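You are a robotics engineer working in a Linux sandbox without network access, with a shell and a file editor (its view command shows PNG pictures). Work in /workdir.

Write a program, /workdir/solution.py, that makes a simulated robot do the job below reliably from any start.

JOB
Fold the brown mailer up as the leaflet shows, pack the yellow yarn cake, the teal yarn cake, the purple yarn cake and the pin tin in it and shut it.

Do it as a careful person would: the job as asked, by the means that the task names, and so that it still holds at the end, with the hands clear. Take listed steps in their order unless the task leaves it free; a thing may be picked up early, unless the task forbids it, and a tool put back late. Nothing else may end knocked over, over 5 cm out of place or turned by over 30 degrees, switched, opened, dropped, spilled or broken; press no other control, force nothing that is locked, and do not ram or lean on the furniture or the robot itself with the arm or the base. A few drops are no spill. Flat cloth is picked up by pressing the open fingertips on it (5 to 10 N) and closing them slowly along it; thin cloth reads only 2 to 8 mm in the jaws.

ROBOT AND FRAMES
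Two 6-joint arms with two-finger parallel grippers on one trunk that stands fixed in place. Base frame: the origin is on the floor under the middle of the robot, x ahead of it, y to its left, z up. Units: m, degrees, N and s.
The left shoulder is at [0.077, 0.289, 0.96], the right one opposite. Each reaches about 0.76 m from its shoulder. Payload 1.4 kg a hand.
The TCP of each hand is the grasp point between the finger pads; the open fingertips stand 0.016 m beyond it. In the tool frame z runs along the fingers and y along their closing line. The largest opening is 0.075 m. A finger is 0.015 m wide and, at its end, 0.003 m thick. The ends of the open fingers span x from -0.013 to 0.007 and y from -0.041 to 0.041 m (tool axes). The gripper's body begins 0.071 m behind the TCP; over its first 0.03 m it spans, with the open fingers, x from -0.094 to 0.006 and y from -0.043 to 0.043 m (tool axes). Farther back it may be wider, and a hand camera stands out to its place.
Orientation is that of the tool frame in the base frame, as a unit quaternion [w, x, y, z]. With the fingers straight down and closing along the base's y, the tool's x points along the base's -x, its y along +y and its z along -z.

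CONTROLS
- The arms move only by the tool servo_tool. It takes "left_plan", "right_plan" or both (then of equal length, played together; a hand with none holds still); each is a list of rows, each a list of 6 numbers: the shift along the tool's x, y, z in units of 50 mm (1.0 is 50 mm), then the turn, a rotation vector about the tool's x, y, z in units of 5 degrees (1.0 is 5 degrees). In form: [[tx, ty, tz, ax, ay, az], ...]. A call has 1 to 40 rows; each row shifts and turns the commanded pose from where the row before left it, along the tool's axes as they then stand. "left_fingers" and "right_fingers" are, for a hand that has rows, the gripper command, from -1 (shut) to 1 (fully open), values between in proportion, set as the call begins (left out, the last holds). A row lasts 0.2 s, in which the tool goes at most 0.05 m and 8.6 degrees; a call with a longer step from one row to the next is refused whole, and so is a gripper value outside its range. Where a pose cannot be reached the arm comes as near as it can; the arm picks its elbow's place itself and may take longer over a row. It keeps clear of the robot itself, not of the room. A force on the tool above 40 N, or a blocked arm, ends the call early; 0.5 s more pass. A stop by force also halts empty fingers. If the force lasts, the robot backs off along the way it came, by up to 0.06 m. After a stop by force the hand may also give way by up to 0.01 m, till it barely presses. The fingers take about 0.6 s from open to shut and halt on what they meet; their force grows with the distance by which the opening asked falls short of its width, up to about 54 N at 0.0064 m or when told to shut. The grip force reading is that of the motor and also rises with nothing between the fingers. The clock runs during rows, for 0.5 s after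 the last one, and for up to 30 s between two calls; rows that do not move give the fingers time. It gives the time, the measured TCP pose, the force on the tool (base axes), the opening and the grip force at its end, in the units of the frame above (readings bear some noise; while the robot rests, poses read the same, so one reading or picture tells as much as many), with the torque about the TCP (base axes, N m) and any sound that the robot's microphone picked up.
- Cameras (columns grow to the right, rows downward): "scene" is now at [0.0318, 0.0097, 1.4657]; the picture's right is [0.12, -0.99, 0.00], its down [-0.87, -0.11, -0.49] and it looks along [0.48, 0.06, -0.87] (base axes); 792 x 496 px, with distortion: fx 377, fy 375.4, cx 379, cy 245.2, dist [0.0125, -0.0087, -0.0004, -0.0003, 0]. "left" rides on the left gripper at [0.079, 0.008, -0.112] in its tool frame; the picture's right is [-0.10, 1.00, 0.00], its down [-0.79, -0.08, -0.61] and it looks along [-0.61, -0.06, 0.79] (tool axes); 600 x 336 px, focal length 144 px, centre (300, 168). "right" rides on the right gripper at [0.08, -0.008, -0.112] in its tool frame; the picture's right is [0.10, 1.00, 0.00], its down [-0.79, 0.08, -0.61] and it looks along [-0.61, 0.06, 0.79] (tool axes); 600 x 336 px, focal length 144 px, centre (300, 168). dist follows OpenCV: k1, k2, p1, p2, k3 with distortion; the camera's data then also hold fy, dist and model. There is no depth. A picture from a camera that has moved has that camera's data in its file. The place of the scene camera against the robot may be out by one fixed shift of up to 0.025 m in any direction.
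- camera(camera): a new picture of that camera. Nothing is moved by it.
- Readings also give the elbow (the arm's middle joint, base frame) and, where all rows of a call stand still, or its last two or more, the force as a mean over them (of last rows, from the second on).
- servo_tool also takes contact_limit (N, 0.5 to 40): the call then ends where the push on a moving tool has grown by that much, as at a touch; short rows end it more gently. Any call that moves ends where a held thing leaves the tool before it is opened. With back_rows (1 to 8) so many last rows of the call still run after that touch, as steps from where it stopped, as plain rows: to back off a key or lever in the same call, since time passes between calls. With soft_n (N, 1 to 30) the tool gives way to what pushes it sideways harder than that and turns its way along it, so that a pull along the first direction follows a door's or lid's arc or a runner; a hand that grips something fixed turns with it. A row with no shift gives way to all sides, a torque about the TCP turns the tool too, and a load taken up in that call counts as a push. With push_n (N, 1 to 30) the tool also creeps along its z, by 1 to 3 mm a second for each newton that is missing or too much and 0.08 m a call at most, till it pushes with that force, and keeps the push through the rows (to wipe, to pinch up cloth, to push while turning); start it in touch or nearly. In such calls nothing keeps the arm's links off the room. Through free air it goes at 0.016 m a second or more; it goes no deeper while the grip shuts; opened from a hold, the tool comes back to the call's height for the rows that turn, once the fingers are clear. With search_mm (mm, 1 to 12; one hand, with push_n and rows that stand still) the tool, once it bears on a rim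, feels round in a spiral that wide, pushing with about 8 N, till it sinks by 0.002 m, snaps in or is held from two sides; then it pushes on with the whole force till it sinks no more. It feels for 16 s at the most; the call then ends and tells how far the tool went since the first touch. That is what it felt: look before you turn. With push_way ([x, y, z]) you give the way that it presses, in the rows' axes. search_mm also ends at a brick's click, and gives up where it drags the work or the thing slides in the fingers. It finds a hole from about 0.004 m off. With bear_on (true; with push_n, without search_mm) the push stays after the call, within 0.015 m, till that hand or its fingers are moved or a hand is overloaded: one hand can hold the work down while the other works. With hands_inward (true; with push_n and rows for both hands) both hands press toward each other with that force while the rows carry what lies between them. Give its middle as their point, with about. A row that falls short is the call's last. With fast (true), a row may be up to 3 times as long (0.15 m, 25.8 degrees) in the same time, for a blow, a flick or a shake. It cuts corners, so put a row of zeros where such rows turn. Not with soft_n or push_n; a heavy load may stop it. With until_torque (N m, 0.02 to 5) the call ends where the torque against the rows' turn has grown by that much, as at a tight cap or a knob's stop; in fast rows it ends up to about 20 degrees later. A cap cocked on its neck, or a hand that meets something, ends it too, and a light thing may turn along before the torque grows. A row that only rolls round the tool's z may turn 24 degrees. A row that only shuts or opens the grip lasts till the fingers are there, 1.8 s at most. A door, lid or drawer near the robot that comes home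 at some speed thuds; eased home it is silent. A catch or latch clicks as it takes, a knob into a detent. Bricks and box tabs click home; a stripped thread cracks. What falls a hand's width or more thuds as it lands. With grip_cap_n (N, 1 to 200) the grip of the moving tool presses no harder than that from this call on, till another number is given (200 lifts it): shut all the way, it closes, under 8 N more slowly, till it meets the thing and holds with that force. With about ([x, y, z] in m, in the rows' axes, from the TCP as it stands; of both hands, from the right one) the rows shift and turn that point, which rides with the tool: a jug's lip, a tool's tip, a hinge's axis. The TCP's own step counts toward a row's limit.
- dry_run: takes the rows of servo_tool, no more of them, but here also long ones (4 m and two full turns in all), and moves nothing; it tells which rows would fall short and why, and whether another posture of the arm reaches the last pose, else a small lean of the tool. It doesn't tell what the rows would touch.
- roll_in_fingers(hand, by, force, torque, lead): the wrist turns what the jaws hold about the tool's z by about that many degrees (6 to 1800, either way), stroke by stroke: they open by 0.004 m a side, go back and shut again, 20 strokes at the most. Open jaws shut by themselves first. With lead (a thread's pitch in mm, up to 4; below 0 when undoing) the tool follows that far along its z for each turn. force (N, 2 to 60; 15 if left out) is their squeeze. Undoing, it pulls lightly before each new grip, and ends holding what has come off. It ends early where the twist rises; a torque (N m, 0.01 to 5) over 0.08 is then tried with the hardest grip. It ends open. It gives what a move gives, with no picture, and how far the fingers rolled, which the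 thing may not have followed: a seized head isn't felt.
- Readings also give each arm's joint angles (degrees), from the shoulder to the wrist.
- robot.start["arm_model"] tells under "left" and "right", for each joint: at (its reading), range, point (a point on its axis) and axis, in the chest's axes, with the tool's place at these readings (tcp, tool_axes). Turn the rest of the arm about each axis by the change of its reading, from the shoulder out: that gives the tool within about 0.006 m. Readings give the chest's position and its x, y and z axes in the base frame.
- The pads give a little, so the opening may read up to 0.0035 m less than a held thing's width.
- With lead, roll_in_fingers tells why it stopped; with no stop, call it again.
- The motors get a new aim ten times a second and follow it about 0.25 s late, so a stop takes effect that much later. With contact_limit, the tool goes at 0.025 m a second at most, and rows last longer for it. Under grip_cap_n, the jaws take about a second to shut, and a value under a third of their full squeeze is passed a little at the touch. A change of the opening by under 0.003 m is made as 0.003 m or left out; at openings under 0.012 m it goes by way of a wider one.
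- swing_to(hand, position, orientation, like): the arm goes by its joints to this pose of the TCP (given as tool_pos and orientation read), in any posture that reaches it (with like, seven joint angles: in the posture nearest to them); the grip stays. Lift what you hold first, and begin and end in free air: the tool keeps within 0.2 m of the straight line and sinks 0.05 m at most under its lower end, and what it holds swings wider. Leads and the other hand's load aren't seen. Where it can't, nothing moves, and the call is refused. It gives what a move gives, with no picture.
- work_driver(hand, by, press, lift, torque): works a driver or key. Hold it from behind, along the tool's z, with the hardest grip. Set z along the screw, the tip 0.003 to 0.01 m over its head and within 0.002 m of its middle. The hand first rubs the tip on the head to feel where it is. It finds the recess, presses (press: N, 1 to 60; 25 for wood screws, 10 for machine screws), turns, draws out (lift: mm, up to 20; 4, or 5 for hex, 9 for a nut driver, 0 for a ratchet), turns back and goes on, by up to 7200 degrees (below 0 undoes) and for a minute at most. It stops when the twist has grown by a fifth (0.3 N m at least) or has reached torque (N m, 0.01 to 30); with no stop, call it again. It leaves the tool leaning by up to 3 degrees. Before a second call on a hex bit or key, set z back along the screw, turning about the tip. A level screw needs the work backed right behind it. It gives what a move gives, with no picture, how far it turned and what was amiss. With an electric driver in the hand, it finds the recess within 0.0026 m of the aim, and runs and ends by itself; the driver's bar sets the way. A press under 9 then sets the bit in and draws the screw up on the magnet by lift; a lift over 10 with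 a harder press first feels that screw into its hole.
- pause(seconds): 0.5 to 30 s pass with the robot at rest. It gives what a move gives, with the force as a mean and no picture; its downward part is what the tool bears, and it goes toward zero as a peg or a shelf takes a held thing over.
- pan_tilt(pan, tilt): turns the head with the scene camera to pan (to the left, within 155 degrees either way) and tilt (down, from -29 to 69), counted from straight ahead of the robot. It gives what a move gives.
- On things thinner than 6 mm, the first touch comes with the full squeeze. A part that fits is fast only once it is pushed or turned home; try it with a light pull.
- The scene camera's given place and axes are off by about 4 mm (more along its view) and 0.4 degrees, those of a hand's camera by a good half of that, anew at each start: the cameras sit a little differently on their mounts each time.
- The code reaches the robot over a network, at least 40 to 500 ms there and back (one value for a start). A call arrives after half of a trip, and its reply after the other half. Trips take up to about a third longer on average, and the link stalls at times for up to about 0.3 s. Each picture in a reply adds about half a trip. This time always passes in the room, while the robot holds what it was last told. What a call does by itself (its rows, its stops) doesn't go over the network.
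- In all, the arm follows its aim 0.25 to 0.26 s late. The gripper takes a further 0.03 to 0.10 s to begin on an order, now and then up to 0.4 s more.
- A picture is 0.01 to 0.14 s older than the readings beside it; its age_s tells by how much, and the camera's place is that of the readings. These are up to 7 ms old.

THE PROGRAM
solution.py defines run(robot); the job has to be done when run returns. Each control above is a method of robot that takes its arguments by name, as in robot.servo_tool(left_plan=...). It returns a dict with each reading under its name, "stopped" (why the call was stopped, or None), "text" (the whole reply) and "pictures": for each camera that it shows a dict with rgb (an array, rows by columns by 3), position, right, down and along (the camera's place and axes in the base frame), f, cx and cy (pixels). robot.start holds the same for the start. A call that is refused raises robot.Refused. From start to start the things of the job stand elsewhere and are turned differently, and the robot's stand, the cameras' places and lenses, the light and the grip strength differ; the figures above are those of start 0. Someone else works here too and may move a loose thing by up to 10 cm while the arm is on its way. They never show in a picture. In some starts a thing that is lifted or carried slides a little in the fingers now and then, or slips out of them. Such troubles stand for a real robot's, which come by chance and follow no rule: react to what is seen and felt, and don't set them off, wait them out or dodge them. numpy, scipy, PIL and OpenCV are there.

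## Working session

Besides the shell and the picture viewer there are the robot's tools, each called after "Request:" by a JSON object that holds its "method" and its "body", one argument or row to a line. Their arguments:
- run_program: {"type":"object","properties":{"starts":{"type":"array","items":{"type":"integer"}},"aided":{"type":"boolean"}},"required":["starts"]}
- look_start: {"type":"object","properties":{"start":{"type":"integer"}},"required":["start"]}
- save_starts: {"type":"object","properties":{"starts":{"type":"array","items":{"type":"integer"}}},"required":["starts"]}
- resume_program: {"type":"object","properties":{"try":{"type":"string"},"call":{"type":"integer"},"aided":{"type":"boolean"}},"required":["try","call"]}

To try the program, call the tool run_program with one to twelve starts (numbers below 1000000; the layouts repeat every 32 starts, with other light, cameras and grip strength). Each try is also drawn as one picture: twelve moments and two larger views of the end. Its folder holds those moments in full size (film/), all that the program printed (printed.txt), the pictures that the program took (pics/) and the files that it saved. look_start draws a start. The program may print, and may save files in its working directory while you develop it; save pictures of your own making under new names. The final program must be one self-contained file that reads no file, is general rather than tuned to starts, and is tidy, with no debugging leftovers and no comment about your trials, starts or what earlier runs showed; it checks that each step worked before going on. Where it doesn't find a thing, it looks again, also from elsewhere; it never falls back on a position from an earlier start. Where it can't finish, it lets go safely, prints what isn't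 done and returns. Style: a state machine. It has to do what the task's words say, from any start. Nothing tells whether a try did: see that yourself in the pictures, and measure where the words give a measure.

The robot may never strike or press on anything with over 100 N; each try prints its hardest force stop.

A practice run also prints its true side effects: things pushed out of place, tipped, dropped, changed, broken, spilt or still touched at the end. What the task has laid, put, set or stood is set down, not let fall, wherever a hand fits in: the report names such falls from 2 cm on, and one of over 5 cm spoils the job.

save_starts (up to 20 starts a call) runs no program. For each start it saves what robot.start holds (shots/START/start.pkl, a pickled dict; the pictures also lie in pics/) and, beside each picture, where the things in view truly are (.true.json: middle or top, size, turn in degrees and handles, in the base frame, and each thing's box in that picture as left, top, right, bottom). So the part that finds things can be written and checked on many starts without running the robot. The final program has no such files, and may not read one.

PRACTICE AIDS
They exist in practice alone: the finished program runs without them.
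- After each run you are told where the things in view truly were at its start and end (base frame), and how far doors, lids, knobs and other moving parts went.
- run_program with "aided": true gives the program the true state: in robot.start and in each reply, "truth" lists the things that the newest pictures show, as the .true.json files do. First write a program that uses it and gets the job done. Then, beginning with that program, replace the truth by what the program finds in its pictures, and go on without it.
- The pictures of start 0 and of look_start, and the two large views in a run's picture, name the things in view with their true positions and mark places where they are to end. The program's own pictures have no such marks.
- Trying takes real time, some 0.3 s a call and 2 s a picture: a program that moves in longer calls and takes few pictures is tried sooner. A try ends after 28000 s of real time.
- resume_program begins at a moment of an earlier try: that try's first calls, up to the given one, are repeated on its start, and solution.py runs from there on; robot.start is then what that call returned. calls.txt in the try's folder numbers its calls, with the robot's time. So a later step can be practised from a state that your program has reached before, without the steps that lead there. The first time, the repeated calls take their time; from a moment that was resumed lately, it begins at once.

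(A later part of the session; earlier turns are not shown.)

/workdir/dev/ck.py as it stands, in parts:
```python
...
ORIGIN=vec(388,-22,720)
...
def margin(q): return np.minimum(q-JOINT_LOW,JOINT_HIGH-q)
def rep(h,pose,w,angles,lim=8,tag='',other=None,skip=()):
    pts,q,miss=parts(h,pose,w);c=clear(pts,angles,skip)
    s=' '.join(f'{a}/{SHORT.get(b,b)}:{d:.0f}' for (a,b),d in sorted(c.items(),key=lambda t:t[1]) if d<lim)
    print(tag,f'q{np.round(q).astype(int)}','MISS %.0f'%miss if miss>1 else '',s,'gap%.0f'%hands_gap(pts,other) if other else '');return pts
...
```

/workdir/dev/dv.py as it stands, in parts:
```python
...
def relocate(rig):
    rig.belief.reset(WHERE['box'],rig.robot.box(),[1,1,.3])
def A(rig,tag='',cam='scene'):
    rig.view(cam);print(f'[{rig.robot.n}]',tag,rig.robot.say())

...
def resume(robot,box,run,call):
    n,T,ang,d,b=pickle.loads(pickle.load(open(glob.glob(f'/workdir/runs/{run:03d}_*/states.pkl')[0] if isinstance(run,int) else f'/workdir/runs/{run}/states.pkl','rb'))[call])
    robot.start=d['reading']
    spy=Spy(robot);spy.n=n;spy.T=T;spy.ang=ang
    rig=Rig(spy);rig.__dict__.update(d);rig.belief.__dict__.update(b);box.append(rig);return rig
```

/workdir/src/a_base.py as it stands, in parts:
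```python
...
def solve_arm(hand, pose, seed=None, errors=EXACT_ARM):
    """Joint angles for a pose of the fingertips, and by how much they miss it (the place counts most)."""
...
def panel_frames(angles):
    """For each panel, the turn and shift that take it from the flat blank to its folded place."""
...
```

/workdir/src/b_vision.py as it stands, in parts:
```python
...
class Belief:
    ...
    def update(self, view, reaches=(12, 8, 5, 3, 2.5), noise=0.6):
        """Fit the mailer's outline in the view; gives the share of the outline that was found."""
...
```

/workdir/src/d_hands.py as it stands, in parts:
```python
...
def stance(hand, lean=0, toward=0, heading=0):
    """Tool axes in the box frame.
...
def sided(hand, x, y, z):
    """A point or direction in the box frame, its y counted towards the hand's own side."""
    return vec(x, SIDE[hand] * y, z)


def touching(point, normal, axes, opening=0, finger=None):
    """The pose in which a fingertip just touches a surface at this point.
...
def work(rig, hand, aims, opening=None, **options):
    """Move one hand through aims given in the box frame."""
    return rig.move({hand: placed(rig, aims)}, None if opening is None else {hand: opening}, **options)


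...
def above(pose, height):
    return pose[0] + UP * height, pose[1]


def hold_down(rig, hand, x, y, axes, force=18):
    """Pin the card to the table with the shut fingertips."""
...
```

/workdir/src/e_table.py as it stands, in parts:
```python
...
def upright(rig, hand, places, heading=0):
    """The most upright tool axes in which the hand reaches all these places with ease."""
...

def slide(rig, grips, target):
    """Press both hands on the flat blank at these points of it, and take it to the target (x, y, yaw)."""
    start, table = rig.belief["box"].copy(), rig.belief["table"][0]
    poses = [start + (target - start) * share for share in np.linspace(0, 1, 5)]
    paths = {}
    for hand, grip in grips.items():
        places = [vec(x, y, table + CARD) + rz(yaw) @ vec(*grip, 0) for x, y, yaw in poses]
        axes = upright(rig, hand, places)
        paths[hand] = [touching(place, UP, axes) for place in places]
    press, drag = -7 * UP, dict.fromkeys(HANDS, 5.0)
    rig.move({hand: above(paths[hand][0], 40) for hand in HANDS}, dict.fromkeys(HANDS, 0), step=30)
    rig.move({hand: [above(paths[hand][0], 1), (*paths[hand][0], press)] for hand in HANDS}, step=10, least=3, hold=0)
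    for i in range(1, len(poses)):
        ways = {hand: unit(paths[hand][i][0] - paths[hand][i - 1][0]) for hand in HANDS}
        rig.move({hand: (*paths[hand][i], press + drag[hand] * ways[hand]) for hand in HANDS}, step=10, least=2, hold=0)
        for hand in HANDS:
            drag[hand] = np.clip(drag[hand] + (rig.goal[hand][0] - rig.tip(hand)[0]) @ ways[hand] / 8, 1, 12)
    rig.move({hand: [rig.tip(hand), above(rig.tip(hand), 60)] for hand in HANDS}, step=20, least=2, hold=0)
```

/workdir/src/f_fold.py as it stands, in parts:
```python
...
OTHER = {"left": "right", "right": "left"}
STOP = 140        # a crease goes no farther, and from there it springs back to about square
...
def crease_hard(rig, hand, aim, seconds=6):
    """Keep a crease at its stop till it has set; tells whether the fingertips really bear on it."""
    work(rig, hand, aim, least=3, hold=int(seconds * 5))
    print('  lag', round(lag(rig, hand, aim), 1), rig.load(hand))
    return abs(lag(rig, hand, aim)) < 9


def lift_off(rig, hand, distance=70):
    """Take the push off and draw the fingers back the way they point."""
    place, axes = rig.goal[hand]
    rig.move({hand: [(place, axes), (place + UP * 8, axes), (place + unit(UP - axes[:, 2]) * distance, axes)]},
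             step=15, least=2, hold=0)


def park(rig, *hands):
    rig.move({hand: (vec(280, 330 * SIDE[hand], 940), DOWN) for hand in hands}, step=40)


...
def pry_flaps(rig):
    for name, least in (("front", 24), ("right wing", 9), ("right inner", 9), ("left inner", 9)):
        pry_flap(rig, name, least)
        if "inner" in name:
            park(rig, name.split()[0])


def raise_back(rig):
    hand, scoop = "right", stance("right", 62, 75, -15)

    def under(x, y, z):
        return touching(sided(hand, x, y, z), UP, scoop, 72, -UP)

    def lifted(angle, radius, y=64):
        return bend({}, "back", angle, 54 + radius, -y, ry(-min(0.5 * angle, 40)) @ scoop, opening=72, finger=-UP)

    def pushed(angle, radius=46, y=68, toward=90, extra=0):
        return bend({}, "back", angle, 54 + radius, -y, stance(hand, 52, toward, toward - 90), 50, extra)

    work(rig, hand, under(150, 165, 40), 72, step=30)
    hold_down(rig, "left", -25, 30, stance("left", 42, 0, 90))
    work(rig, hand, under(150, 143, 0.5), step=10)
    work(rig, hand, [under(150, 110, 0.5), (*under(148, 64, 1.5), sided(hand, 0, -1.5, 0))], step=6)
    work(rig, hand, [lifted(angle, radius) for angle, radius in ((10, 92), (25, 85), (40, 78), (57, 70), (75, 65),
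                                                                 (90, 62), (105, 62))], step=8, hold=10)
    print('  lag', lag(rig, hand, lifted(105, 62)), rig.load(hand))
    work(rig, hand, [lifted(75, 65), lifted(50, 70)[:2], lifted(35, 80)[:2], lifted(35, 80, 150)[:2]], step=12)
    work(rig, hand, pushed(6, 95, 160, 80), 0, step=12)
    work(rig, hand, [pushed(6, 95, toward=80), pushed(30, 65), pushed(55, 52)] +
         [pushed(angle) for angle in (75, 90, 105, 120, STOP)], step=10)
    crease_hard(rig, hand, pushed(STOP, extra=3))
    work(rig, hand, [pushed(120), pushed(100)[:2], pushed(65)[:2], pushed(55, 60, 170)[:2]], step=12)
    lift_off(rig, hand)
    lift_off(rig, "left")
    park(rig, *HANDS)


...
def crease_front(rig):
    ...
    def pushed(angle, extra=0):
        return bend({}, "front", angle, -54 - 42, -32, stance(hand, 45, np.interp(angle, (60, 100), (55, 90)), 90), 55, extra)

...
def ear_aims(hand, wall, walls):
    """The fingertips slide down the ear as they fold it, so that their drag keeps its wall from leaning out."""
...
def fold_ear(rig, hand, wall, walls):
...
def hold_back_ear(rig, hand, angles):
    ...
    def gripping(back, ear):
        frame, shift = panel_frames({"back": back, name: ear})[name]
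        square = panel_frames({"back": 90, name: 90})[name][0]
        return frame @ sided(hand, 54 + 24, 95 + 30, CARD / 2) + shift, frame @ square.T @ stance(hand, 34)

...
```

```bash
cd /workdir; cat dev/dv.py dev/ck.py dev/mont.py; cat solution.py
```

```text
import sys,glob,pickle,time,os
for _f in sorted(glob.glob('/workdir/src/*.py')): exec(compile(open(_f).read(),_f,'exec'))
np.set_printoptions(precision=1,suppress=True,linewidth=200)
TN={'front wall':'front','back wall':'back','lid':'lid','tuck flap':'tuck'}
for a in HANDS: TN.update({a+' outer wall':a+' outer',a+' wall top':a+' rim',a+' inner wall':a+' inner',a+' front ear':a+' front ear',a+' back ear':a+' back ear',a+' lid wing':a+' wing'})
SHORT={n:(n if ' ' not in n else n[0].upper()+''.join(w[0] for w in n.split()[1:])) for n in CREASES}
class Spy:
    """wraps robot; keeps truth"""
    def __init__(s,robot):
        s.r=robot;s.start=robot.start;s.Refused=robot.Refused;s.T={};s.ang={};s.fresh={};s.n=0;s.note(robot.start)
    def note(s,r):
        tr=r.get('truth') or []
        if isinstance(tr,dict): tr=tr['things']
        if tr: s.fresh={}
        for t in tr:
            n=t['name'].replace('brown mailer ','');s.T[n]=t
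            if n in TN: s.ang[TN[n]]=s.fresh[TN[n]]=t['now']
        ex=[l for l in r['text'].split('\n') if l and not l.startswith(('time','left_','right_','chest','head','left joints','right joints','truth','camera','picture','stops so'))]
        if (ex or r['stopped']) and not r['pictures']: print(f'   ![{s.n}]',r['stopped'],[e[:160] for e in ex])
    def __getattr__(s,k):
        f=getattr(s.r,k)
        def g(**kw):
            r=f(**kw);s.n+=1;s.note(r);return r
        return g
    def box(s):
        t=s.T['brown mailer'];return vec(t['centre'][0]*1000,t['centre'][1]*1000,wrap(t['yaw']+90))
    def say(s):
        t=s.T['brown mailer']
        return f"box{s.box()} z{t['centre'][2]*1000-720:.0f} t{t['tilt']} "+' '.join(f'{SHORT[n]}:{s.fresh[n]:.0f}' for n in CREASES if n in s.fresh and abs(s.fresh[n])>.5)
def show(rig,h,tag=''):
    o,F=rig.belief.box();p,R=rig.tip(h);g=rig.goal[h]
    print(f"[{rig.robot.n}] {tag} {h[0]} p{F.T@(p-o)} d{F.T@(p-g[0])} r{np.round(F.T@rotvec(R@g[1].T))} F{np.round(rig.force(h))} w{rig.width(h):.1f} e{rig.command[h]-rig.read_joints(h)}")
def overlay(rig,view,S=2):
    b=rig.belief;pose=b.camera_on_box(view)
    im=cv2.resize(view.rgb,None,fx=S,fy=S,interpolation=cv2.INTER_CUBIC).clip(0,255).astype(np.uint8)
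    for n,(Q,o) in panel_frames(b.angles()).items():
        W=clip_near(np.c_[PANELS[n][3],np.full(len(PANELS[n][3]),1.5)]@Q.T+o,pose)
        if len(W): cv2.polylines(im,[np.round(((view.project(W,pose)+.5)*S-.5)*8).astype(np.int32)],True,(0,0,255),1,cv2.LINE_AA,3)
    if hasattr(b,'last'):
        for p in b.last['targets']: cv2.circle(im,tuple(np.round((p+.5)*S-.5).astype(int)),1,(0,255,0),-1)
    return im
def save_rig(rig,name):
    pickle.dump((rig.robot.n,rig.robot.T,rig.robot.ang,{k:v for k,v in rig.__dict__.items() if k not in('robot','belief')},rig.belief.__dict__),open(f'/workdir/dev/st_{name}.pkl','wb'));print('SAVED',name,'call',rig.robot.n)
def load_rig(robot,name,cls=None):
    n,T,ang,d,b=pickle.load(open(f'/workdir/dev/st_{name}.pkl','rb'))
    start=robot.start
    if 'left_tool_pos' not in start: robot.start=d['reading']
    spy=Spy(robot);spy.n=n;spy.T=T;spy.ang=ang
    rig=(cls or Rig)(spy);d['push']={h:np.r_[d.get('push',{}).get(h,()),np.zeros(6)][:6] for h in HANDS};rig.__dict__.update(d);rig.belief.__dict__.update(b);return rig
def W(rig,p,R):
    o,F=rig.belief.box();return o+F@np.array(p,float),F@R
PARKS={'left':(vec(260,350,960),DOWN),'right':(vec(260,-350,960),DOWN)}
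def calibrate(rig):
    b=rig.belief
    for h in HANDS:
        p,R=PARKS[h];q=np.roll(Rotation.from_matrix(R).as_quat(),1)
        rig.reading=rig.robot.swing_to(hand=h,position=list(p/1000),orientation=list(q));rig.command[h]=solve_arm(h,(p+R@TIP,R),rig.read_joints(h))[0]
    rig.reading=rig.robot.pan_tilt(pan=0,tilt=62)
    v=rig.view('scene');b.reset(WHERE['box'],rig.robot.box(),[1,1,.3]);b.reset(WHERE['table'],720,.1)
    print('scene',b.update(v,(20,12,8,5,3,2.5)),b['scene camera'])
    for h,s in SIDE.items():
        out=[]
        for p,R in [((20,110,110),rz(-30)),((70,40,60),ry(-25)@rz(-70)),((-20,30,50),rx(-30)@rz(-90)),((30,140,50),rx(-30)@rz(0)),((60,20,50),rx(-25)@ry(-20)@rz(20)),((-20,60,60),ry(15)@rz(-20))]:
            M=np.diag([1,s,1.]);rig.move({h:W(rig,M@p,M@R@M@DOWN)},{h:0},step=30,hold=3)
            out.append(round(float(b.update(rig.view(h),(25,16,10,6,4,2.5) if not out else (10,6,4,2.5))),2))
        print(h,out,b[h],b[h+' camera'])
        rig.move({h:PARKS[h]},step=30)
def peek(rig,tag='',cam='scene'):
    v=rig.view(cam);print(f'[{rig.robot.n}] {tag}',rig.robot.say());return v
def br(rig,h,tag,off=0):
    o,F=rig.belief.box();p,R=rig.tip(h);g=rig.goal[h]
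    print(f"{tag} {h[0]}{F.T@(p+R[:,1]*off-o)} d{np.round(F.T@(p-g[0]))} L{F.T@rig.load(h)} w{rig.width(h):.1f}",end=' | ')

def ang(rig,tag,*names):
    rig.view('scene');print(f'[{rig.robot.n}]',tag,{SHORT[n]:rig.robot.fresh.get(n) for n in names},rig.robot.box())

def relocate(rig):
    rig.belief.reset(WHERE['box'],rig.robot.box(),[1,1,.3])
def A(rig,tag='',cam='scene'):
    rig.view(cam);print(f'[{rig.robot.n}]',tag,rig.robot.say())

import atexit
SNAPS={}
def snap(rig):
    if isinstance(rig.robot,Spy):
        d={k:v for k,v in rig.__dict__.items() if k not in('robot','belief')}
        d['reading']={k:v for k,v in d['reading'].items() if k not in('pictures','truth')}
        SNAPS[rig.robot.n]=pickle.dumps((rig.robot.n,rig.robot.T,rig.robot.ang,d,{k:v for k,v in rig.belief.__dict__.items() if k!='last'}))
def _hook(name):
    f=getattr(Rig,name)
    def g(self,*a,**k):
        snap(self);return f(self,*a,**k)
    setattr(Rig,name,g)
for _n in('move','view','settle'): _hook(_n)
def dev(f):
    def run(robot):
        box=[]
        try: f(robot,box)
        except Failure as e: print('FAILURE',e)
        finally:
            if box and sys.exc_info()[0] is None: snap(box[0]);print('END call',box[0].robot.n)
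            pickle.dump(SNAPS,open('states.pkl','wb'))
    return run
def resume(robot,box,run,call):
    n,T,ang,d,b=pickle.loads(pickle.load(open(glob.glob(f'/workdir/runs/{run:03d}_*/states.pkl')[0] if isinstance(run,int) else f'/workdir/runs/{run}/states.pkl','rb'))[call])
    robot.start=d['reading']
    spy=Spy(robot);spy.n=n;spy.T=T;spy.ang=ang
    rig=Rig(spy);rig.__dict__.update(d);rig.belief.__dict__.update(b);box.append(rig);return rig
# clearance checker (dev only)
exec(open('/workdir/dev/dv.py').read())
def _t(z): return np.interp(z,[-76,-36,0],[27,10,3])
def _xs(z): return np.interp(z,[-69,-51,0],[-94,-50,-7])
def finger_pts(w):
    P=[]
    for z in np.r_[0:-70:-4]:
        xs=np.linspace(6,_xs(z),max(3,int((6-_xs(z))/6)))
        for s in(1,-1):
            for x in xs:
                P+= [(x,s*w/2,z),(x,s*(w/2+_t(z)),z)]
    return np.array(P)
def box_pts(lo,hi,st=10):
    g=[np.linspace(a,b,max(2,int((b-a)/st)+1)) for a,b in zip(lo,hi)]
    P=np.stack(np.meshgrid(*g),-1).reshape(-1,3)
    return P[((P==np.array(lo))|(P==np.array(hi))).any(1)]
BODY=box_pts((-94,-47,-111),(7,47,-71))
_a=np.linspace(0,2*np.pi,16,endpoint=False)
BODY=np.r_[BODY,[(-44+34*np.cos(a),34*np.sin(a),z) for a in _a for z in (-120,-135,-150,-165)]]
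def cam_pts(h):
    s=SIDE[h];return np.r_[box_pts((74,s*8-14,-153),(102,s*8+14,-125),7),[(x,0,-139-(88-x)*.15) for x in range(0,80,6)]]
_sph=np.array([unit(v) for v in np.random.RandomState(0).randn(60,3)])
FIELD={}
for n,(p,c,a,o) in PANELS.items():
    m=np.ones((900,900),np.uint8);cv2.fillPoly(m,[np.round((o+450)*8).astype(np.int32)],0,shift=3)
    FIELD[n]=cv2.distanceTransform(m,cv2.DIST_L2,5)
ORIGIN=vec(388,-22,720)
def parts(h,pose,w,origin=None):
    origin=ORIGIN if origin is None else origin
    p,R=pose;q,miss=solve_arm(h,(p+origin,R))
    pl=chain(h,q)[2]-origin
    f=finger_pts(w)
    out={'tip':f[f[:,2]>-13]@R.T+p,'fing':f[f[:,2]<=-13]@R.T+p,'body':BODY@R.T+p,'cam':cam_pts(h)@R.T+p,
         'wrist':np.concatenate([pl[j]+r*_sph for j,r in((3,42),(4,42),(5,34))]),
         'arm':np.concatenate([pl[2]+(pl[3]-pl[2])*k+35*_sph for k in(0,.2,.4,.6,.8)])}
    return out,q,miss
def clear(pts,angles,skip=()):
    res={}
    fr=panel_frames(angles)
    for part,P in pts.items():
        if part!='tip': res[part,'table']=P[:,2].min()-(0 if part!='fing' else -8)
        for n,(Q,o) in fr.items():
            if n in skip or (part,n) in skip: continue
            L=(P-o)@Q;ij=np.clip(np.round(L[:,:2]+450).astype(int),0,899)
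            d=np.hypot(FIELD[n][ij[:,1],ij[:,0]],np.maximum(np.abs(L[:,2]-1.5)-1.5,0))
            res[part,n]=d.min()
        if part in('wrist','body','cam'):
            B=P+ORIGIN;dx=B[:,0]-155;dz=B[:,2]-880;res[part,'plate']=(np.hypot(np.maximum(dx,0),np.maximum(dz,0))+np.minimum(np.maximum(dx,dz),0)).min()-(15 if part=='cam' else 0)-12
    return res
def hands_gap(a,b):
    from scipy.spatial import cKDTree
    return cKDTree(np.concatenate(list(a.values()))).query(np.concatenate(list(b.values())))[0].min()
def margin(q): return np.minimum(q-JOINT_LOW,JOINT_HIGH-q)
def rep(h,pose,w,angles,lim=8,tag='',other=None,skip=()):
    pts,q,miss=parts(h,pose,w);c=clear(pts,angles,skip)
    s=' '.join(f'{a}/{SHORT.get(b,b)}:{d:.0f}' for (a,b),d in sorted(c.items(),key=lambda t:t[1]) if d<lim)
    print(tag,f'q{np.round(q).astype(int)}','MISS %.0f'%miss if miss>1 else '',s,'gap%.0f'%hands_gap(pts,other) if other else '');return pts
def draw(angles,hands,views=((0,0),(90,0),(0,90)),S=1.3,size=400):
    ims=[]
    for az,el in views:
        V=rx(-90+el)@rz(90-az) ; im=np.full((size,size,3),255,np.uint8)
        def pr(P):
            L=(np.asarray(P)-(20,0,70))@V.T;return np.stack([size/2+S*L[...,0],size/2-S*L[...,1]],-1)
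        for n,(Q,o) in panel_frames(angles).items():
            Wp=np.c_[PANELS[n][3],np.full(len(PANELS[n][3]),1.5)]@Q.T+o
            cv2.polylines(im,[np.round(pr(Wp)).astype(np.int32)],True,(30,90,160),1,cv2.LINE_AA)
        for pts,col in zip(hands,((200,0,0),(0,140,0))):
            for k,P in pts.items():
                for u in pr(P): cv2.circle(im,tuple(np.round(u).astype(int)),0,col if k not in('wrist','arm') else (170,170,170),-1)
        ims.append(im)
    return np.hstack(ims)
import sys,glob,os
from PIL import Image, ImageDraw
# usage: mont.py run cols scale [crop l,t,r,b] names...
runs=sorted(glob.glob('/workdir/runs/*'),key=lambda p:int(os.path.basename(p).split('_')[0]))
run=runs[int(sys.argv[1])] if sys.argv[1].startswith('-') else glob.glob(f'/workdir/runs/{int(sys.argv[1]):03d}_*')[0]
cols=int(sys.argv[2]);sc=float(sys.argv[3]);names=sys.argv[4:];crop=None
if ',' in names[0]: crop=tuple(map(int,names[0].split(',')));names=names[1:]
fs=[]
for n in names:
    sl=slice(None)
    if ':' in n:
        n,*a=n.split(':'); sl=slice(*[int(x) if x else None for x in a])
    fs+=sorted(glob.glob(f'{run}/pics/*{n}*.png'),key=lambda p:int(os.path.basename(p).split('_')[0]))[sl]
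ims=[]
for f in fs:
    im=Image.open(f).convert('RGB')
    if crop and ('scene' in f or not any('scene' in g for g in fs)): im=im.crop(crop)
    k=sc if not ims or 'scene' in f else ims[0].width/im.width;im=im.resize((int(im.width*k),int(im.height*k)),Image.LANCZOS); ImageDraw.Draw(im).text((3,3),os.path.basename(f)[:-4],fill=(255,0,0)); ims.append(im)
w=max(i.width for i in ims);h=max(i.height for i in ims)
M=Image.new('RGB',(w*min(cols,len(ims)),h*((len(ims)+cols-1)//cols)))
for i,im in enumerate(ims): M.paste(im,(i%cols*w,i//cols*h))
M.save('/workdir/dev/m.png'); print(run,M.size,len(ims))
exec(open('/workdir/dev/dv.py').read())
@dev
def run(robot,box):
    rig=resume(robot,box,57,295)
    h='right';o=OTHER[h]
    lift_off(rig,h);lift_off(rig,o);A(rig,'',o);A(rig,'');relocate(rig)
    P=roll_side_path(h)
    work(rig,h,(P[0][0][0]-P[0][0][1][:,2]*20,P[0][0][1]),48,step=15)
    hold_ears(rig,o,rig.robot.ang);rig.view('scene')
    for st,ps in zip(ROLL,P):
        for s,p in zip(st,ps): work(rig,h,p,s[3],step=8,hold=1);br(rig,h,s[:2]);A(rig,'',h)
    rig.view('scene');rig.view(o)
    p=(sided(h,-8,94.8,20),stance(h,30))
    work(rig,h,p,0,grip_cap_n=15,hold=8);br(rig,h,'crimp');A(rig,'',h);rig.view('scene')
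    work(rig,h,p,24,grip_cap_n=200);A(rig,'open',h)
    lift_off(rig,h);lift_off(rig,o);park(rig,*HANDS);A(rig,'end')
```

```bash
cd /workdir; cat > dev/k1.py <<'E'
exec(open('/workdir/dev/ck.py').read())
import builtins
ORIGIN[:]=(405,-20,720)
h='left'
for back in (74,80):
  for lean,height,along in ((42,28,30),(46,28,30),(50,28,30),(46,24,36),(50,30,26)):
    ang={'front':83,'back':back,'left back ear':80,'left front ear':80,'right back ear':80,'right front ear':80,'left wing':12,'right wing':15,'left rim':12,'left inner':12,'right outer':60,'right rim':20,'right inner':20,'lid':-2}
    name=h+' back ear'
    def gripping(b,ear):
        frame, shift = panel_frames({"back": b, name: ear})[name]
        square = panel_frames({"back": 90, name: 90})[name][0]
        return frame @ sided(h, 54 + height, 95 + along, CARD / 2) + shift, frame @ square.T @ stance(h, lean)
    rep(h,gripping(back,80),30,ang,12,f'{back} {lean} {height} {along} open',skip=(name,))
    ang.update({'back':92,name:90})
    rep(h,gripping(92,90),3,ang,12,'   down',skip=(name,))
E
python3 dev/k1.py
```

```text
74 42 28 30 open q[ 31  36 109   9  97  20]  fing/Lw:1 body/Lw:1 body/lid:11 fing/lid:11 
   down q[ 39  34 126 -16 116  31]  fing/Lw:2 body/Lw:4 fing/Lfe:8 fing/lid:9 body/lid:9 
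74 46 28 30 open q[ 32  34 114   2  99  21]  body/Lw:7 fing/Lw:7 
   down q[ 41  35 129 -23 119  30]  fing/Lfe:6 fing/Lw:10 body/Lw:11 
74 50 28 30 open q[ 33  33 119  -5 101  21]   
   down q[ 42  36 132 -31 122  29]  fing/Lfe:4 
74 46 24 36 open q[ 32  34 116   1  99  21]  fing/Lw:9 body/Lw:10 
   down q[ 41  35 130 -25 119  30]  fing/Lfe:1 
74 50 30 26 open q[ 32  33 118  -4 100  20]  fing/Lw:10 body/Lw:12 
   down q[ 41  35 131 -30 121  28]  fing/Lfe:7 
80 42 28 30 open q[ 33  34 117  -1 101  21]  fing/Lw:1 body/Lw:1 body/lid:11 fing/lid:11 
   down q[ 39  34 126 -16 116  31]  fing/Lw:2 body/Lw:4 fing/Lfe:8 fing/lid:9 body/lid:9 
80 46 28 30 open q[ 34  33 121  -8 102  20]  body/Lw:7 fing/Lw:7 
   down q[ 41  35 129 -23 119  30]  fing/Lfe:6 fing/Lw:10 body/Lw:11 
80 50 28 30 open q[ 34  32 125 -15 104  20]   
   down q[ 42  36 132 -31 122  29]  fing/Lfe:4 
80 46 24 36 open q[ 34  32 123  -9 103  21]  fing/Lw:9 body/Lw:10 
   down q[ 41  35 130 -25 119  30]  fing/Lfe:1 
80 50 30 26 open q[ 34  32 124 -15 104  20]  fing/Lw:10 body/Lw:12 
   down q[ 41  35 131 -30 121  28]  fing/Lfe:7 
```

```bash
cd /workdir; python3 - <<'E'
import re
s=open('src/f_fold.py').read()
s=s.replace("sided(hand, 54 + 24, 95 + 30, CARD / 2) + shift, frame @ square.T @ stance(hand, 34)","sided(hand, 54 + 30, 95 + 28, CARD / 2) + shift, frame @ square.T @ stance(hand, 48)")
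s=s.replace("""    crease_hard(rig, hand, pushed(STOP, extra=3))
    work(rig, hand, [pushed(120), pushed(100)[:2], pushed(72)[:2]], step=12)""","""    crease_hard(rig, hand, pushed(STOP, extra=10), 10)
    work(rig, hand, [pushed(120), pushed(100)[:2], pushed(72)[:2]], step=12)""")
open('src/f_fold.py','w').write(s)
E
cat > solution.py <<'E'
exec(open('/workdir/dev/dv.py').read())
@dev
def run(robot,box):
    rig=resume(robot,box,56,236);A(rig);relocate(rig)
    crease_front(rig);A(rig,'front');relocate(rig)
    for h in ('right','left'):
        o=OTHER[h]
        hold_down(rig,o,5,45,stance(o,35,90,90))
        for wall in ('back','front'):
            walls={k:rig.robot.ang[k] for k in ('front','back')}
            fold_ear(rig,h,wall,walls);A(rig,wall,h);A(rig)
        lift_off(rig,o);park(rig,*HANDS);A(rig,h);relocate(rig)
E
```

```text
(no output)
```

Request:
{"method": "resume_program", "body": {
  "try": "056_start12",
  "call": 236,
  "aided": true
}}

```text
start 12: the program ran to its end; ended at 547 s after 17 calls; force stops 0; side effects: yarn box is still touched; picture: runs/060_start12/film.png
truly, at the start (base frame, m): brown mailer middle [0.384, -0.015, 0.721], turned -78.0 degrees; yellow yarn cake middle [0.503, -0.303, 0.734], turned 29.0 degrees; brown mailer inside top [0.388, -0.015, 0.723], turned -78.0 degrees; teal yarn cake middle [0.309, -0.266, 0.734], turned -35.0 degrees; purple yarn cake middle [0.41, 0.251, 0.734], turned -152.0 degrees; pin tin middle [0.492, 0.182, 0.73], turned 15.0 degrees; brown mailer right front ear middle [0.33, -0.147, 0.721], turned to -0.0 degrees (shut 90.0, open 0.0); brown mailer right wall top middle [0.415, -0.167, 0.721], turned to 0.0 degrees (shut 90.0, open 0.0); brown mailer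 right inner wall middle [0.421, -0.196, 0.721], turned to 0.0 degrees (shut 90.0, open 0.0); brown mailer right outer wall middle [0.409, -0.138, 0.721], turned to -0.0 degrees (shut 90.0, open 0.0); brown mailer right back ear middle [0.485, -0.116, 0.721], turned to 0.0 degrees (shut 90.0, open 0.0); brown mailer front wall middle [0.305, -0.031, 0.721], turned to 0.0 degrees (shut 90.0, open 0.0); brown mailer back wall middle [0.463, 0.001, 0.721], turned to -0.0 degrees (shut 90.0, open 0.0); brown mailer right lid wing middle [0.562, -0.087, 0.721], turned to 0.0 degrees (shut 90.0, open 0.0); brown mailer lid middle [0.54, 0.016, 0.721], turned to -0.0 degrees (shut 90.0, open 0.0); brown mailer left front ear middle [0.283, 0.085, 0.721], turned to -0.0 degrees (shut 90.0, open 0.0)
truly, at the end (base frame, m): brown mailer middle [0.414, -0.017, 0.721], turned -85.0 degrees; yellow yarn cake middle [0.47, -0.289, 0.734], turned 30.0 degrees; brown mailer inside top [0.418, -0.017, 0.723], turned -85.0 degrees; teal yarn cake middle [0.284, -0.328, 0.734], turned -35.0 degrees; purple yarn cake middle [0.301, 0.33, 0.734], turned -152.0 degrees; pin tin middle [0.401, 0.39, 0.73], turned 14.0 degrees; brown mailer left outer wall middle [0.403, 0.107, 0.722], turned to 0.1 degrees (shut 90.0, open 0.0); brown mailer front wall middle [0.359, -0.023, 0.748], turned to 86.4 degrees (shut 90.0, open 0.0); brown mailer back wall middle [0.475, -0.012, 0.747], turned to 74.0 degrees (shut 90.0, open 0.0); brown mailer left back ear middle [0.464, 0.106, 0.746], turned to -0.9 degrees (shut 90.0, open 0.0); brown mailer left front ear middle [0.344, 0.095, 0.746], turned to -10.7 degrees (shut 90.0, open 0.0); brown mailer left wall top middle [0.4, 0.137, 0.722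], turned to -0.2 degrees (shut 90.0, open 0.0); brown mailer left inner wall middle [0.397, 0.164, 0.732], turned to 23.9 degrees (shut 90.0, open 0.0); brown mailer left lid wing middle [0.488, 0.096, 0.824], turned to 0.0 degrees (shut 90.0, open 0.0); brown mailer lid middle [0.497, -0.01, 0.823], turned to -0.2 degrees (shut 90.0, open 0.0); brown mailer right outer wall middle [0.426, -0.142, 0.722], turned to 0.2 degrees (shut 90.0, open 0.0)
truly, parts that move: brown mailer right front ear turns from 90 (shut) to 0 (open) degrees: -0 at the start, -25.1 to -0 on the way, -10.7 at the end; brown mailer right wall top turns from 90 (shut) to 0 (open) degrees: 0 at the start, -0.2 to 0 on the way, -0.2 at the end; brown mailer right inner wall turns from 90 (shut) to 0 (open) degrees: 0 at the start, 0 to 19.1 on the way, 19.1 at the end; brown mailer right outer wall turns from 90 (shut) to 0 (open) degrees: -0 at the start, -0 to 0.2 on the way, 0.2 at the end; brown mailer right back ear turns from 90 (shut) to 0 (open) degrees: 0 at the start, -0.9 to 0 on the way, -0.9 at the end; brown mailer front wall turns from 90 (shut) to 0 (open) degrees: 0 at the start, 0 to 145.3 on the way, 86.4 at the end; brown mailer back wall turns from 90 (shut) to 0 (open) degrees: -0 at the start, -0 to 74 on the way, 74 at the end; brown mailer right lid wing turns from 90 (shut) to 0 (open) degrees: 0 at the start, 0 to 14.5 on the way, 14.5 at the end
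[237]  box[408. -18.   2.] z1 t0 Li:24 Lfe:-1 Ri:19 Rfe:-1 Rbe:-1 Rw:14
  lag -14.0 [ 7.1 -1.2 -7.1]
[250] front box[414. -18.   5.] z1 t0 Li:24 Lfe:-11 Ri:19 Rfe:-11 Rw:14
FAILURE the right hand cannot reach [ 515. -148.  757.]
END call 253
```

```bash
cd /workdir; cat > dev/k2.py <<'E'
exec(open('/workdir/dev/ck.py').read())
for bx,yaw in ((414,5),(400,0),(385,0),(370,0)):
  for h in HANDS:
    for wall in ('back','front'):
      out=[]
      for p,R,f in ear_aims(h,wall,{'back':76,'front':85})[:7]:
        q,m=solve_arm(h,(rz(yaw)@p+(bx,-18,720),rz(yaw)@R));out.append(f'{m:.0f}/{margin(q).min():.0f}({margin(q).argmin()+1})')
      print(bx,yaw,h,wall,*out)
E
python3 dev/k2.py
```

```text
414 5 left back 0/26(5) 0/26(5) 0/29(5) 0/39(5) 0/36(3) 0/37(3) 0/39(4)
414 5 left front 0/19(3) 0/21(3) 0/27(3) 0/39(3) 0/36(5) 0/36(5) 0/37(5)
414 5 right back 11/0(3) 4/0(3) 0/27(5) 0/31(5) 0/42(5) 0/43(5) 0/45(5)
414 5 right front 0/19(3) 0/23(3) 0/35(3) 0/34(6) 0/29(6) 0/32(6) 0/34(5)
400 0 left back 0/22(3) 0/26(5) 0/28(5) 0/36(5) 0/38(3) 0/39(3) 0/41(3)
400 0 left front 0/17(3) 0/20(3) 0/28(3) 0/41(3) 0/35(5) 0/35(5) 0/35(5)
400 0 right back 0/18(4) 0/21(4) 0/27(5) 0/33(5) 0/37(3) 0/37(3) 0/39(3)
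400 0 right front 0/13(3) 0/17(3) 0/26(3) 0/40(5) 0/34(5) 0/34(5) 0/34(5)
385 0 left back 0/26(5) 0/26(5) 0/28(5) 0/36(5) 0/34(3) 0/35(3) 0/37(3)
385 0 left front 0/14(3) 0/17(3) 0/24(3) 0/38(3) 0/35(5) 0/35(5) 0/36(5)
385 0 right back 0/23(4) 0/26(4) 0/27(5) 0/33(5) 0/33(3) 0/33(3) 0/36(3)
385 0 right front 0/10(3) 0/13(3) 0/22(3) 0/37(3) 0/34(5) 0/34(5) 0/35(5)
370 0 left back 0/26(5) 0/26(5) 0/28(5) 0/36(5) 0/30(3) 0/31(3) 0/34(3)
370 0 left front 0/12(3) 0/14(3) 0/21(3) 0/34(3) 0/35(5) 0/35(5) 0/36(5)
370 0 right back 0/27(5) 0/27(5) 0/27(5) 0/33(5) 0/29(3) 0/30(3) 0/32(3)
370 0 right front 0/7(3) 0/10(3) 0/19(3) 0/33(3) 0/34(5) 0/34(5) 0/35(5)
```

```bash
cd /workdir; python3 - <<'E'
s=open('src/e_table.py').read()
s=s.replace('''def slide(rig, grips, target):''','''def slide(rig, grips, target, lean=None):''')
s=s.replace('''        axes = upright(rig, hand, places)
        paths[hand] = [touching(place, UP, axes) for place in places]''','''        axes = upright(rig, hand, places) if lean is None else rz(start[2]) @ stance(hand, lean, 90, 90)
        paths[hand] = [touching(place, UP, axes) for place in places]''')
s=s.replace("above(paths[hand][0], 40)","above(paths[hand][0], 70)").replace("above(rig.tip(hand), 60)","above(rig.tip(hand), 70)")
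open('src/e_table.py','w').write(s)
E
cat > dev/k2.py <<'E'
exec(open('/workdir/dev/ck.py').read())
ORIGIN[:]=(400,-20,720)
ang={'front':83,'back':76,'left wing':12,'right wing':15,'left rim':0,'left inner':22,'right inner':20,'lid':-2}
for y,lean in ((45,35),(55,30),(60,25),(60,30)):
  o=None
  for h in HANDS:
    o=rep(h,touching(sided(h,-5,y,3),UP,stance(h,lean,90,90)),0,ang,15,f'{y} {lean}',o,skip=(('tip','floor'),('fing','floor')))
E
python3 dev/k2.py
cat > solution.py <<'E'
exec(open('/workdir/dev/dv.py').read())
@dev
def run(robot,box):
    rig=resume(robot,box,60,250);relocate(rig)
    slide(rig,{'left':(-5,60),'right':(-5,-60)},vec(388,-15,0),30);park(rig,*HANDS);A(rig,'slid');relocate(rig)
    for h in ('right','left'):
        o=OTHER[h]
        hold_down(rig,o,5,45,stance(o,35,90,90))
        for wall in ('back','front'):
            walls={k:rig.robot.ang[k] for k in ('front','back')}
            fold_ear(rig,h,wall,walls);A(rig,wall,h);A(rig)
        lift_off(rig,o);park(rig,*HANDS);A(rig,h);relocate(rig)
E
```

```text
45 35 q[ 32  42 109   9  61 -53]  body/front:10 body/Lfe:12 
45 35 q[ 26  40 114   9  59 -59]  body/front:10 body/Rfe:12 gap17
55 30 q[ 32  42 107  14  65 -54]  body/front:13 body/Lfe:14 
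55 30 q[ 27  39 112  14  64 -59]  body/front:13 body/Rfe:14 gap18
60 25 q[ 34  43 104  19  69 -54]   
60 25 q[ 29  40 110  18  68 -59]   gap10
60 30 q[ 32  42 108  14  65 -54]  body/Lfe:14 body/front:15 
60 30 q[ 26  39 112  14  63 -60]  body/Rfe:14 body/front:15 gap28
```

Request:
{"method": "resume_program", "body": {
  "try": "060_start12",
  "call": 250,
  "aided": true
}}

```text
start 12: the program ran to its end; ended at 684 s after 53 calls; force stops 0; side effects: none; picture: runs/061_start12/film.png
truly, at the start (base frame, m): brown mailer middle [0.384, -0.015, 0.721], turned -78.0 degrees; yellow yarn cake middle [0.503, -0.303, 0.734], turned 29.0 degrees; brown mailer inside top [0.388, -0.015, 0.723], turned -78.0 degrees; teal yarn cake middle [0.309, -0.266, 0.734], turned -35.0 degrees; purple yarn cake middle [0.41, 0.251, 0.734], turned -152.0 degrees; pin tin middle [0.492, 0.182, 0.73], turned 15.0 degrees; brown mailer right front ear middle [0.33, -0.147, 0.721], turned to -0.0 degrees (shut 90.0, open 0.0); brown mailer right wall top middle [0.415, -0.167, 0.721], turned to 0.0 degrees (shut 90.0, open 0.0); brown mailer right inner wall middle [0.421, -0.196, 0.721], turned to 0.0 degrees (shut 90.0, open 0.0); brown mailer right outer wall middle [0.409, -0.138, 0.721], turned to -0.0 degrees (shut 90.0, open 0.0); brown mailer right back ear middle [0.485, -0.116, 0.721], turned to 0.0 degrees (shut 90.0, open 0.0); brown mailer front wall middle [0.305, -0.031, 0.721], turned to 0.0 degrees (shut 90.0, open 0.0); brown mailer back wall middle [0.463, 0.001, 0.721], turned to -0.0 degrees (shut 90.0, open 0.0); brown mailer right lid wing middle [0.562, -0.087, 0.721], turned to 0.0 degrees (shut 90.0, open 0.0); brown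 mailer lid middle [0.54, 0.016, 0.721], turned to -0.0 degrees (shut 90.0, open 0.0); brown mailer left front ear middle [0.283, 0.085, 0.721], turned to -0.0 degrees (shut 90.0, open 0.0)
truly, at the end (base frame, m): brown mailer middle [0.407, -0.012, 0.721], turned -86.0 degrees; yellow yarn cake middle [0.47, -0.289, 0.734], turned 30.0 degrees; brown mailer inside top [0.411, -0.012, 0.723], turned -86.0 degrees; teal yarn cake middle [0.284, -0.328, 0.734], turned -35.0 degrees; purple yarn cake middle [0.301, 0.33, 0.734], turned -152.0 degrees; pin tin middle [0.401, 0.39, 0.73], turned 14.0 degrees; brown mailer left inner wall middle [0.395, 0.169, 0.733], turned to 23.9 degrees (shut 90.0, open 0.0); brown mailer right inner wall middle [0.42, -0.194, 0.731], turned to 19.1 degrees (shut 90.0, open 0.0); brown mailer right front ear middle [0.36, -0.134, 0.747], turned to 1.2 degrees (shut 90.0, open 0.0); brown mailer left front ear middle [0.345, 0.102, 0.747], turned to 2.2 degrees (shut 90.0, open 0.0); brown mailer right wall top middle [0.418, -0.167, 0.722], turned to 1.3 degrees (shut 90.0, open 0.0); brown mailer left wall top middle [0.397, 0.142, 0.722], turned to 1.3 degrees (shut 90.0, open 0.0); brown mailer right outer wall middle [0.416, -0.137, 0.722], turned to 0.3 degrees (shut 90.0, open 0.0); brown mailer left outer wall middle [0.399, 0.113, 0.722], turned to 0.0 degrees (shut 90.0, open 0.0); brown mailer right lid wing middle [0.506, -0.111, 0.821], turned to 14.4 degrees (shut 90.0, open 0.0); brown mailer left lid wing middle [0.497, 0.1, 0.819], turned to 0.0 degrees (shut 90.0, open 0.0)
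truly, parts that move: brown mailer right front ear turns from 90 (shut) to 0 (open) degrees: -0 at the start, -25.1 to 18.4 on the way, 1.2 at the end; brown mailer right wall top turns from 90 (shut) to 0 (open) degrees: 0 at the start, -0.2 to 2.4 on the way, 1.3 at the end; brown mailer right inner wall turns from 90 (shut) to 0 (open) degrees: 0 at the start, 0 to 19.1 on the way, 19.1 at the end; brown mailer right outer wall turns from 90 (shut) to 0 (open) degrees: -0 at the start, -2.8 to 0.7 on the way, 0.3 at the end; brown mailer right back ear turns from 90 (shut) to 0 (open) degrees: 0 at the start, -0.9 to 134.9 on the way, 78.5 at the end; brown mailer front wall turns from 90 (shut) to 0 (open) degrees: 0 at the start, 0 to 145.3 on the way, 86.5 at the end; brown mailer back wall turns from 90 (shut) to 0 (open) degrees: -0 at the start, -0 to 74 on the way, 66.6 at the end; brown mailer right lid wing turns from 90 (shut) to 0 (open) degrees: 0 at the start, 0 to 14.5 on the way, 14.4 at the end
[259] slid box[396. -15.   4.] z1 t0 Li:24 Lfe:-11 Ri:19 Rfe:-11 Rw:14
[265] ear box[396. -15.   4.] z1 t0 front:86 back:68 Lfe:-11 Lbe:-1 Rfe:-11 Rbe:135 Rw:14
  lag -1.7 [ 0.3  0.5 -0.2]
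[269] back box[396. -15.   4.] z1 t0 front:86 back:68 Lfe:-11 Lbe:-1 Ri:19 Rbe:79 Rw:14
[270]  box[396. -15.   4.] z1 t0 front:86 back:68 Lfe:-11 Lbe:-1 Ri:19 Rbe:79 Rw:14
[273] ear box[401. -11.   7.] z3 t1 front:105 back:68 Lo:1 Lfe:-11 Lbe:-1 Ro:-3 Rr:2 Ri:19 Rfe:18 Rbe:78
  lag 0.9 [  0.7  10.4 -10.3]
[277] front box[401. -10.   7.] z1 t0 front:86 back:68 Lo:1 Lfe:-11 Lbe:-1 Rr:1 Ri:19 Rfe:4
[278]  box[401. -10.   7.] z1 t0 front:86 back:68 Lo:1 Lfe:-11 Lbe:-1 Rr:1 Ri:19 Rfe:4
[281] right box[402. -11.   7.] z1 t0 Lo:1 Li:24 Lfe:-11 Lbe:-1 Rr:1 Ri:19 Rfe:4
[287] ear box[401. -11.   7.] z1 t0 front:86 back:67 Lo:1 Lbe:140 Rr:1 Rfe:4 Rbe:78
  lag -2.9 [-1.1  1.9  1.7]
[291] back box[401. -11.   7.] z1 t0 front:86 back:67 Li:24 Lbe:80 Rr:1 Rfe:4 Rbe:78
[292]  box[401. -11.   7.] z1 t0 front:86 back:67 Li:24 Lbe:80 Rr:1 Rfe:4 Rbe:78
[295] ear box[402. -12.   7.] z2 t1 front:115 back:67 Lo:-3 Lr:2 Li:24 Lfe:9 Lbe:80 Rfe:2 Rbe:78
  lag -9.5 [ 2.7 -3.2 -1.3]
[299] front box[407. -12.   4.] z1 t0 front:86 back:67 Lr:1 Li:24 Lfe:2 Rr:1 Rfe:1 Rbe:78
[300]  box[407. -12.   4.] z1 t0 front:86 back:67 Lr:1 Li:24 Lfe:2 Rr:1 Rfe:1 Rbe:78
[303] left box[407. -12.   4.] z1 t0 Lr:1 Li:24 Lfe:2 Rr:1 Ri:19 Rfe:1 Rw:14
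END call 303
```

```bash
cd /workdir; ls runs/061_start12/pics | head -40; python3 dev/mont.py 61 2 1.3 right:0:4 left:0:4
```

```text
301_scene.json
301_scene.png
310_scene.json
310_scene.png
316_right.json
316_right.png
321_right.json
321_right.png
322_scene.json
322_scene.png
325_right.json
325_right.png
329_right.json
329_right.png
330_scene.json
330_scene.png
333_scene.json
333_scene.png
339_left.json
339_left.png
343_left.json
343_left.png
344_scene.json
344_scene.png
347_left.json
347_left.png
351_left.json
351_left.png
352_scene.json
352_scene.png
355_scene.json
355_scene.png
/workdir/runs/061_start12 (1560, 1744) 8
```

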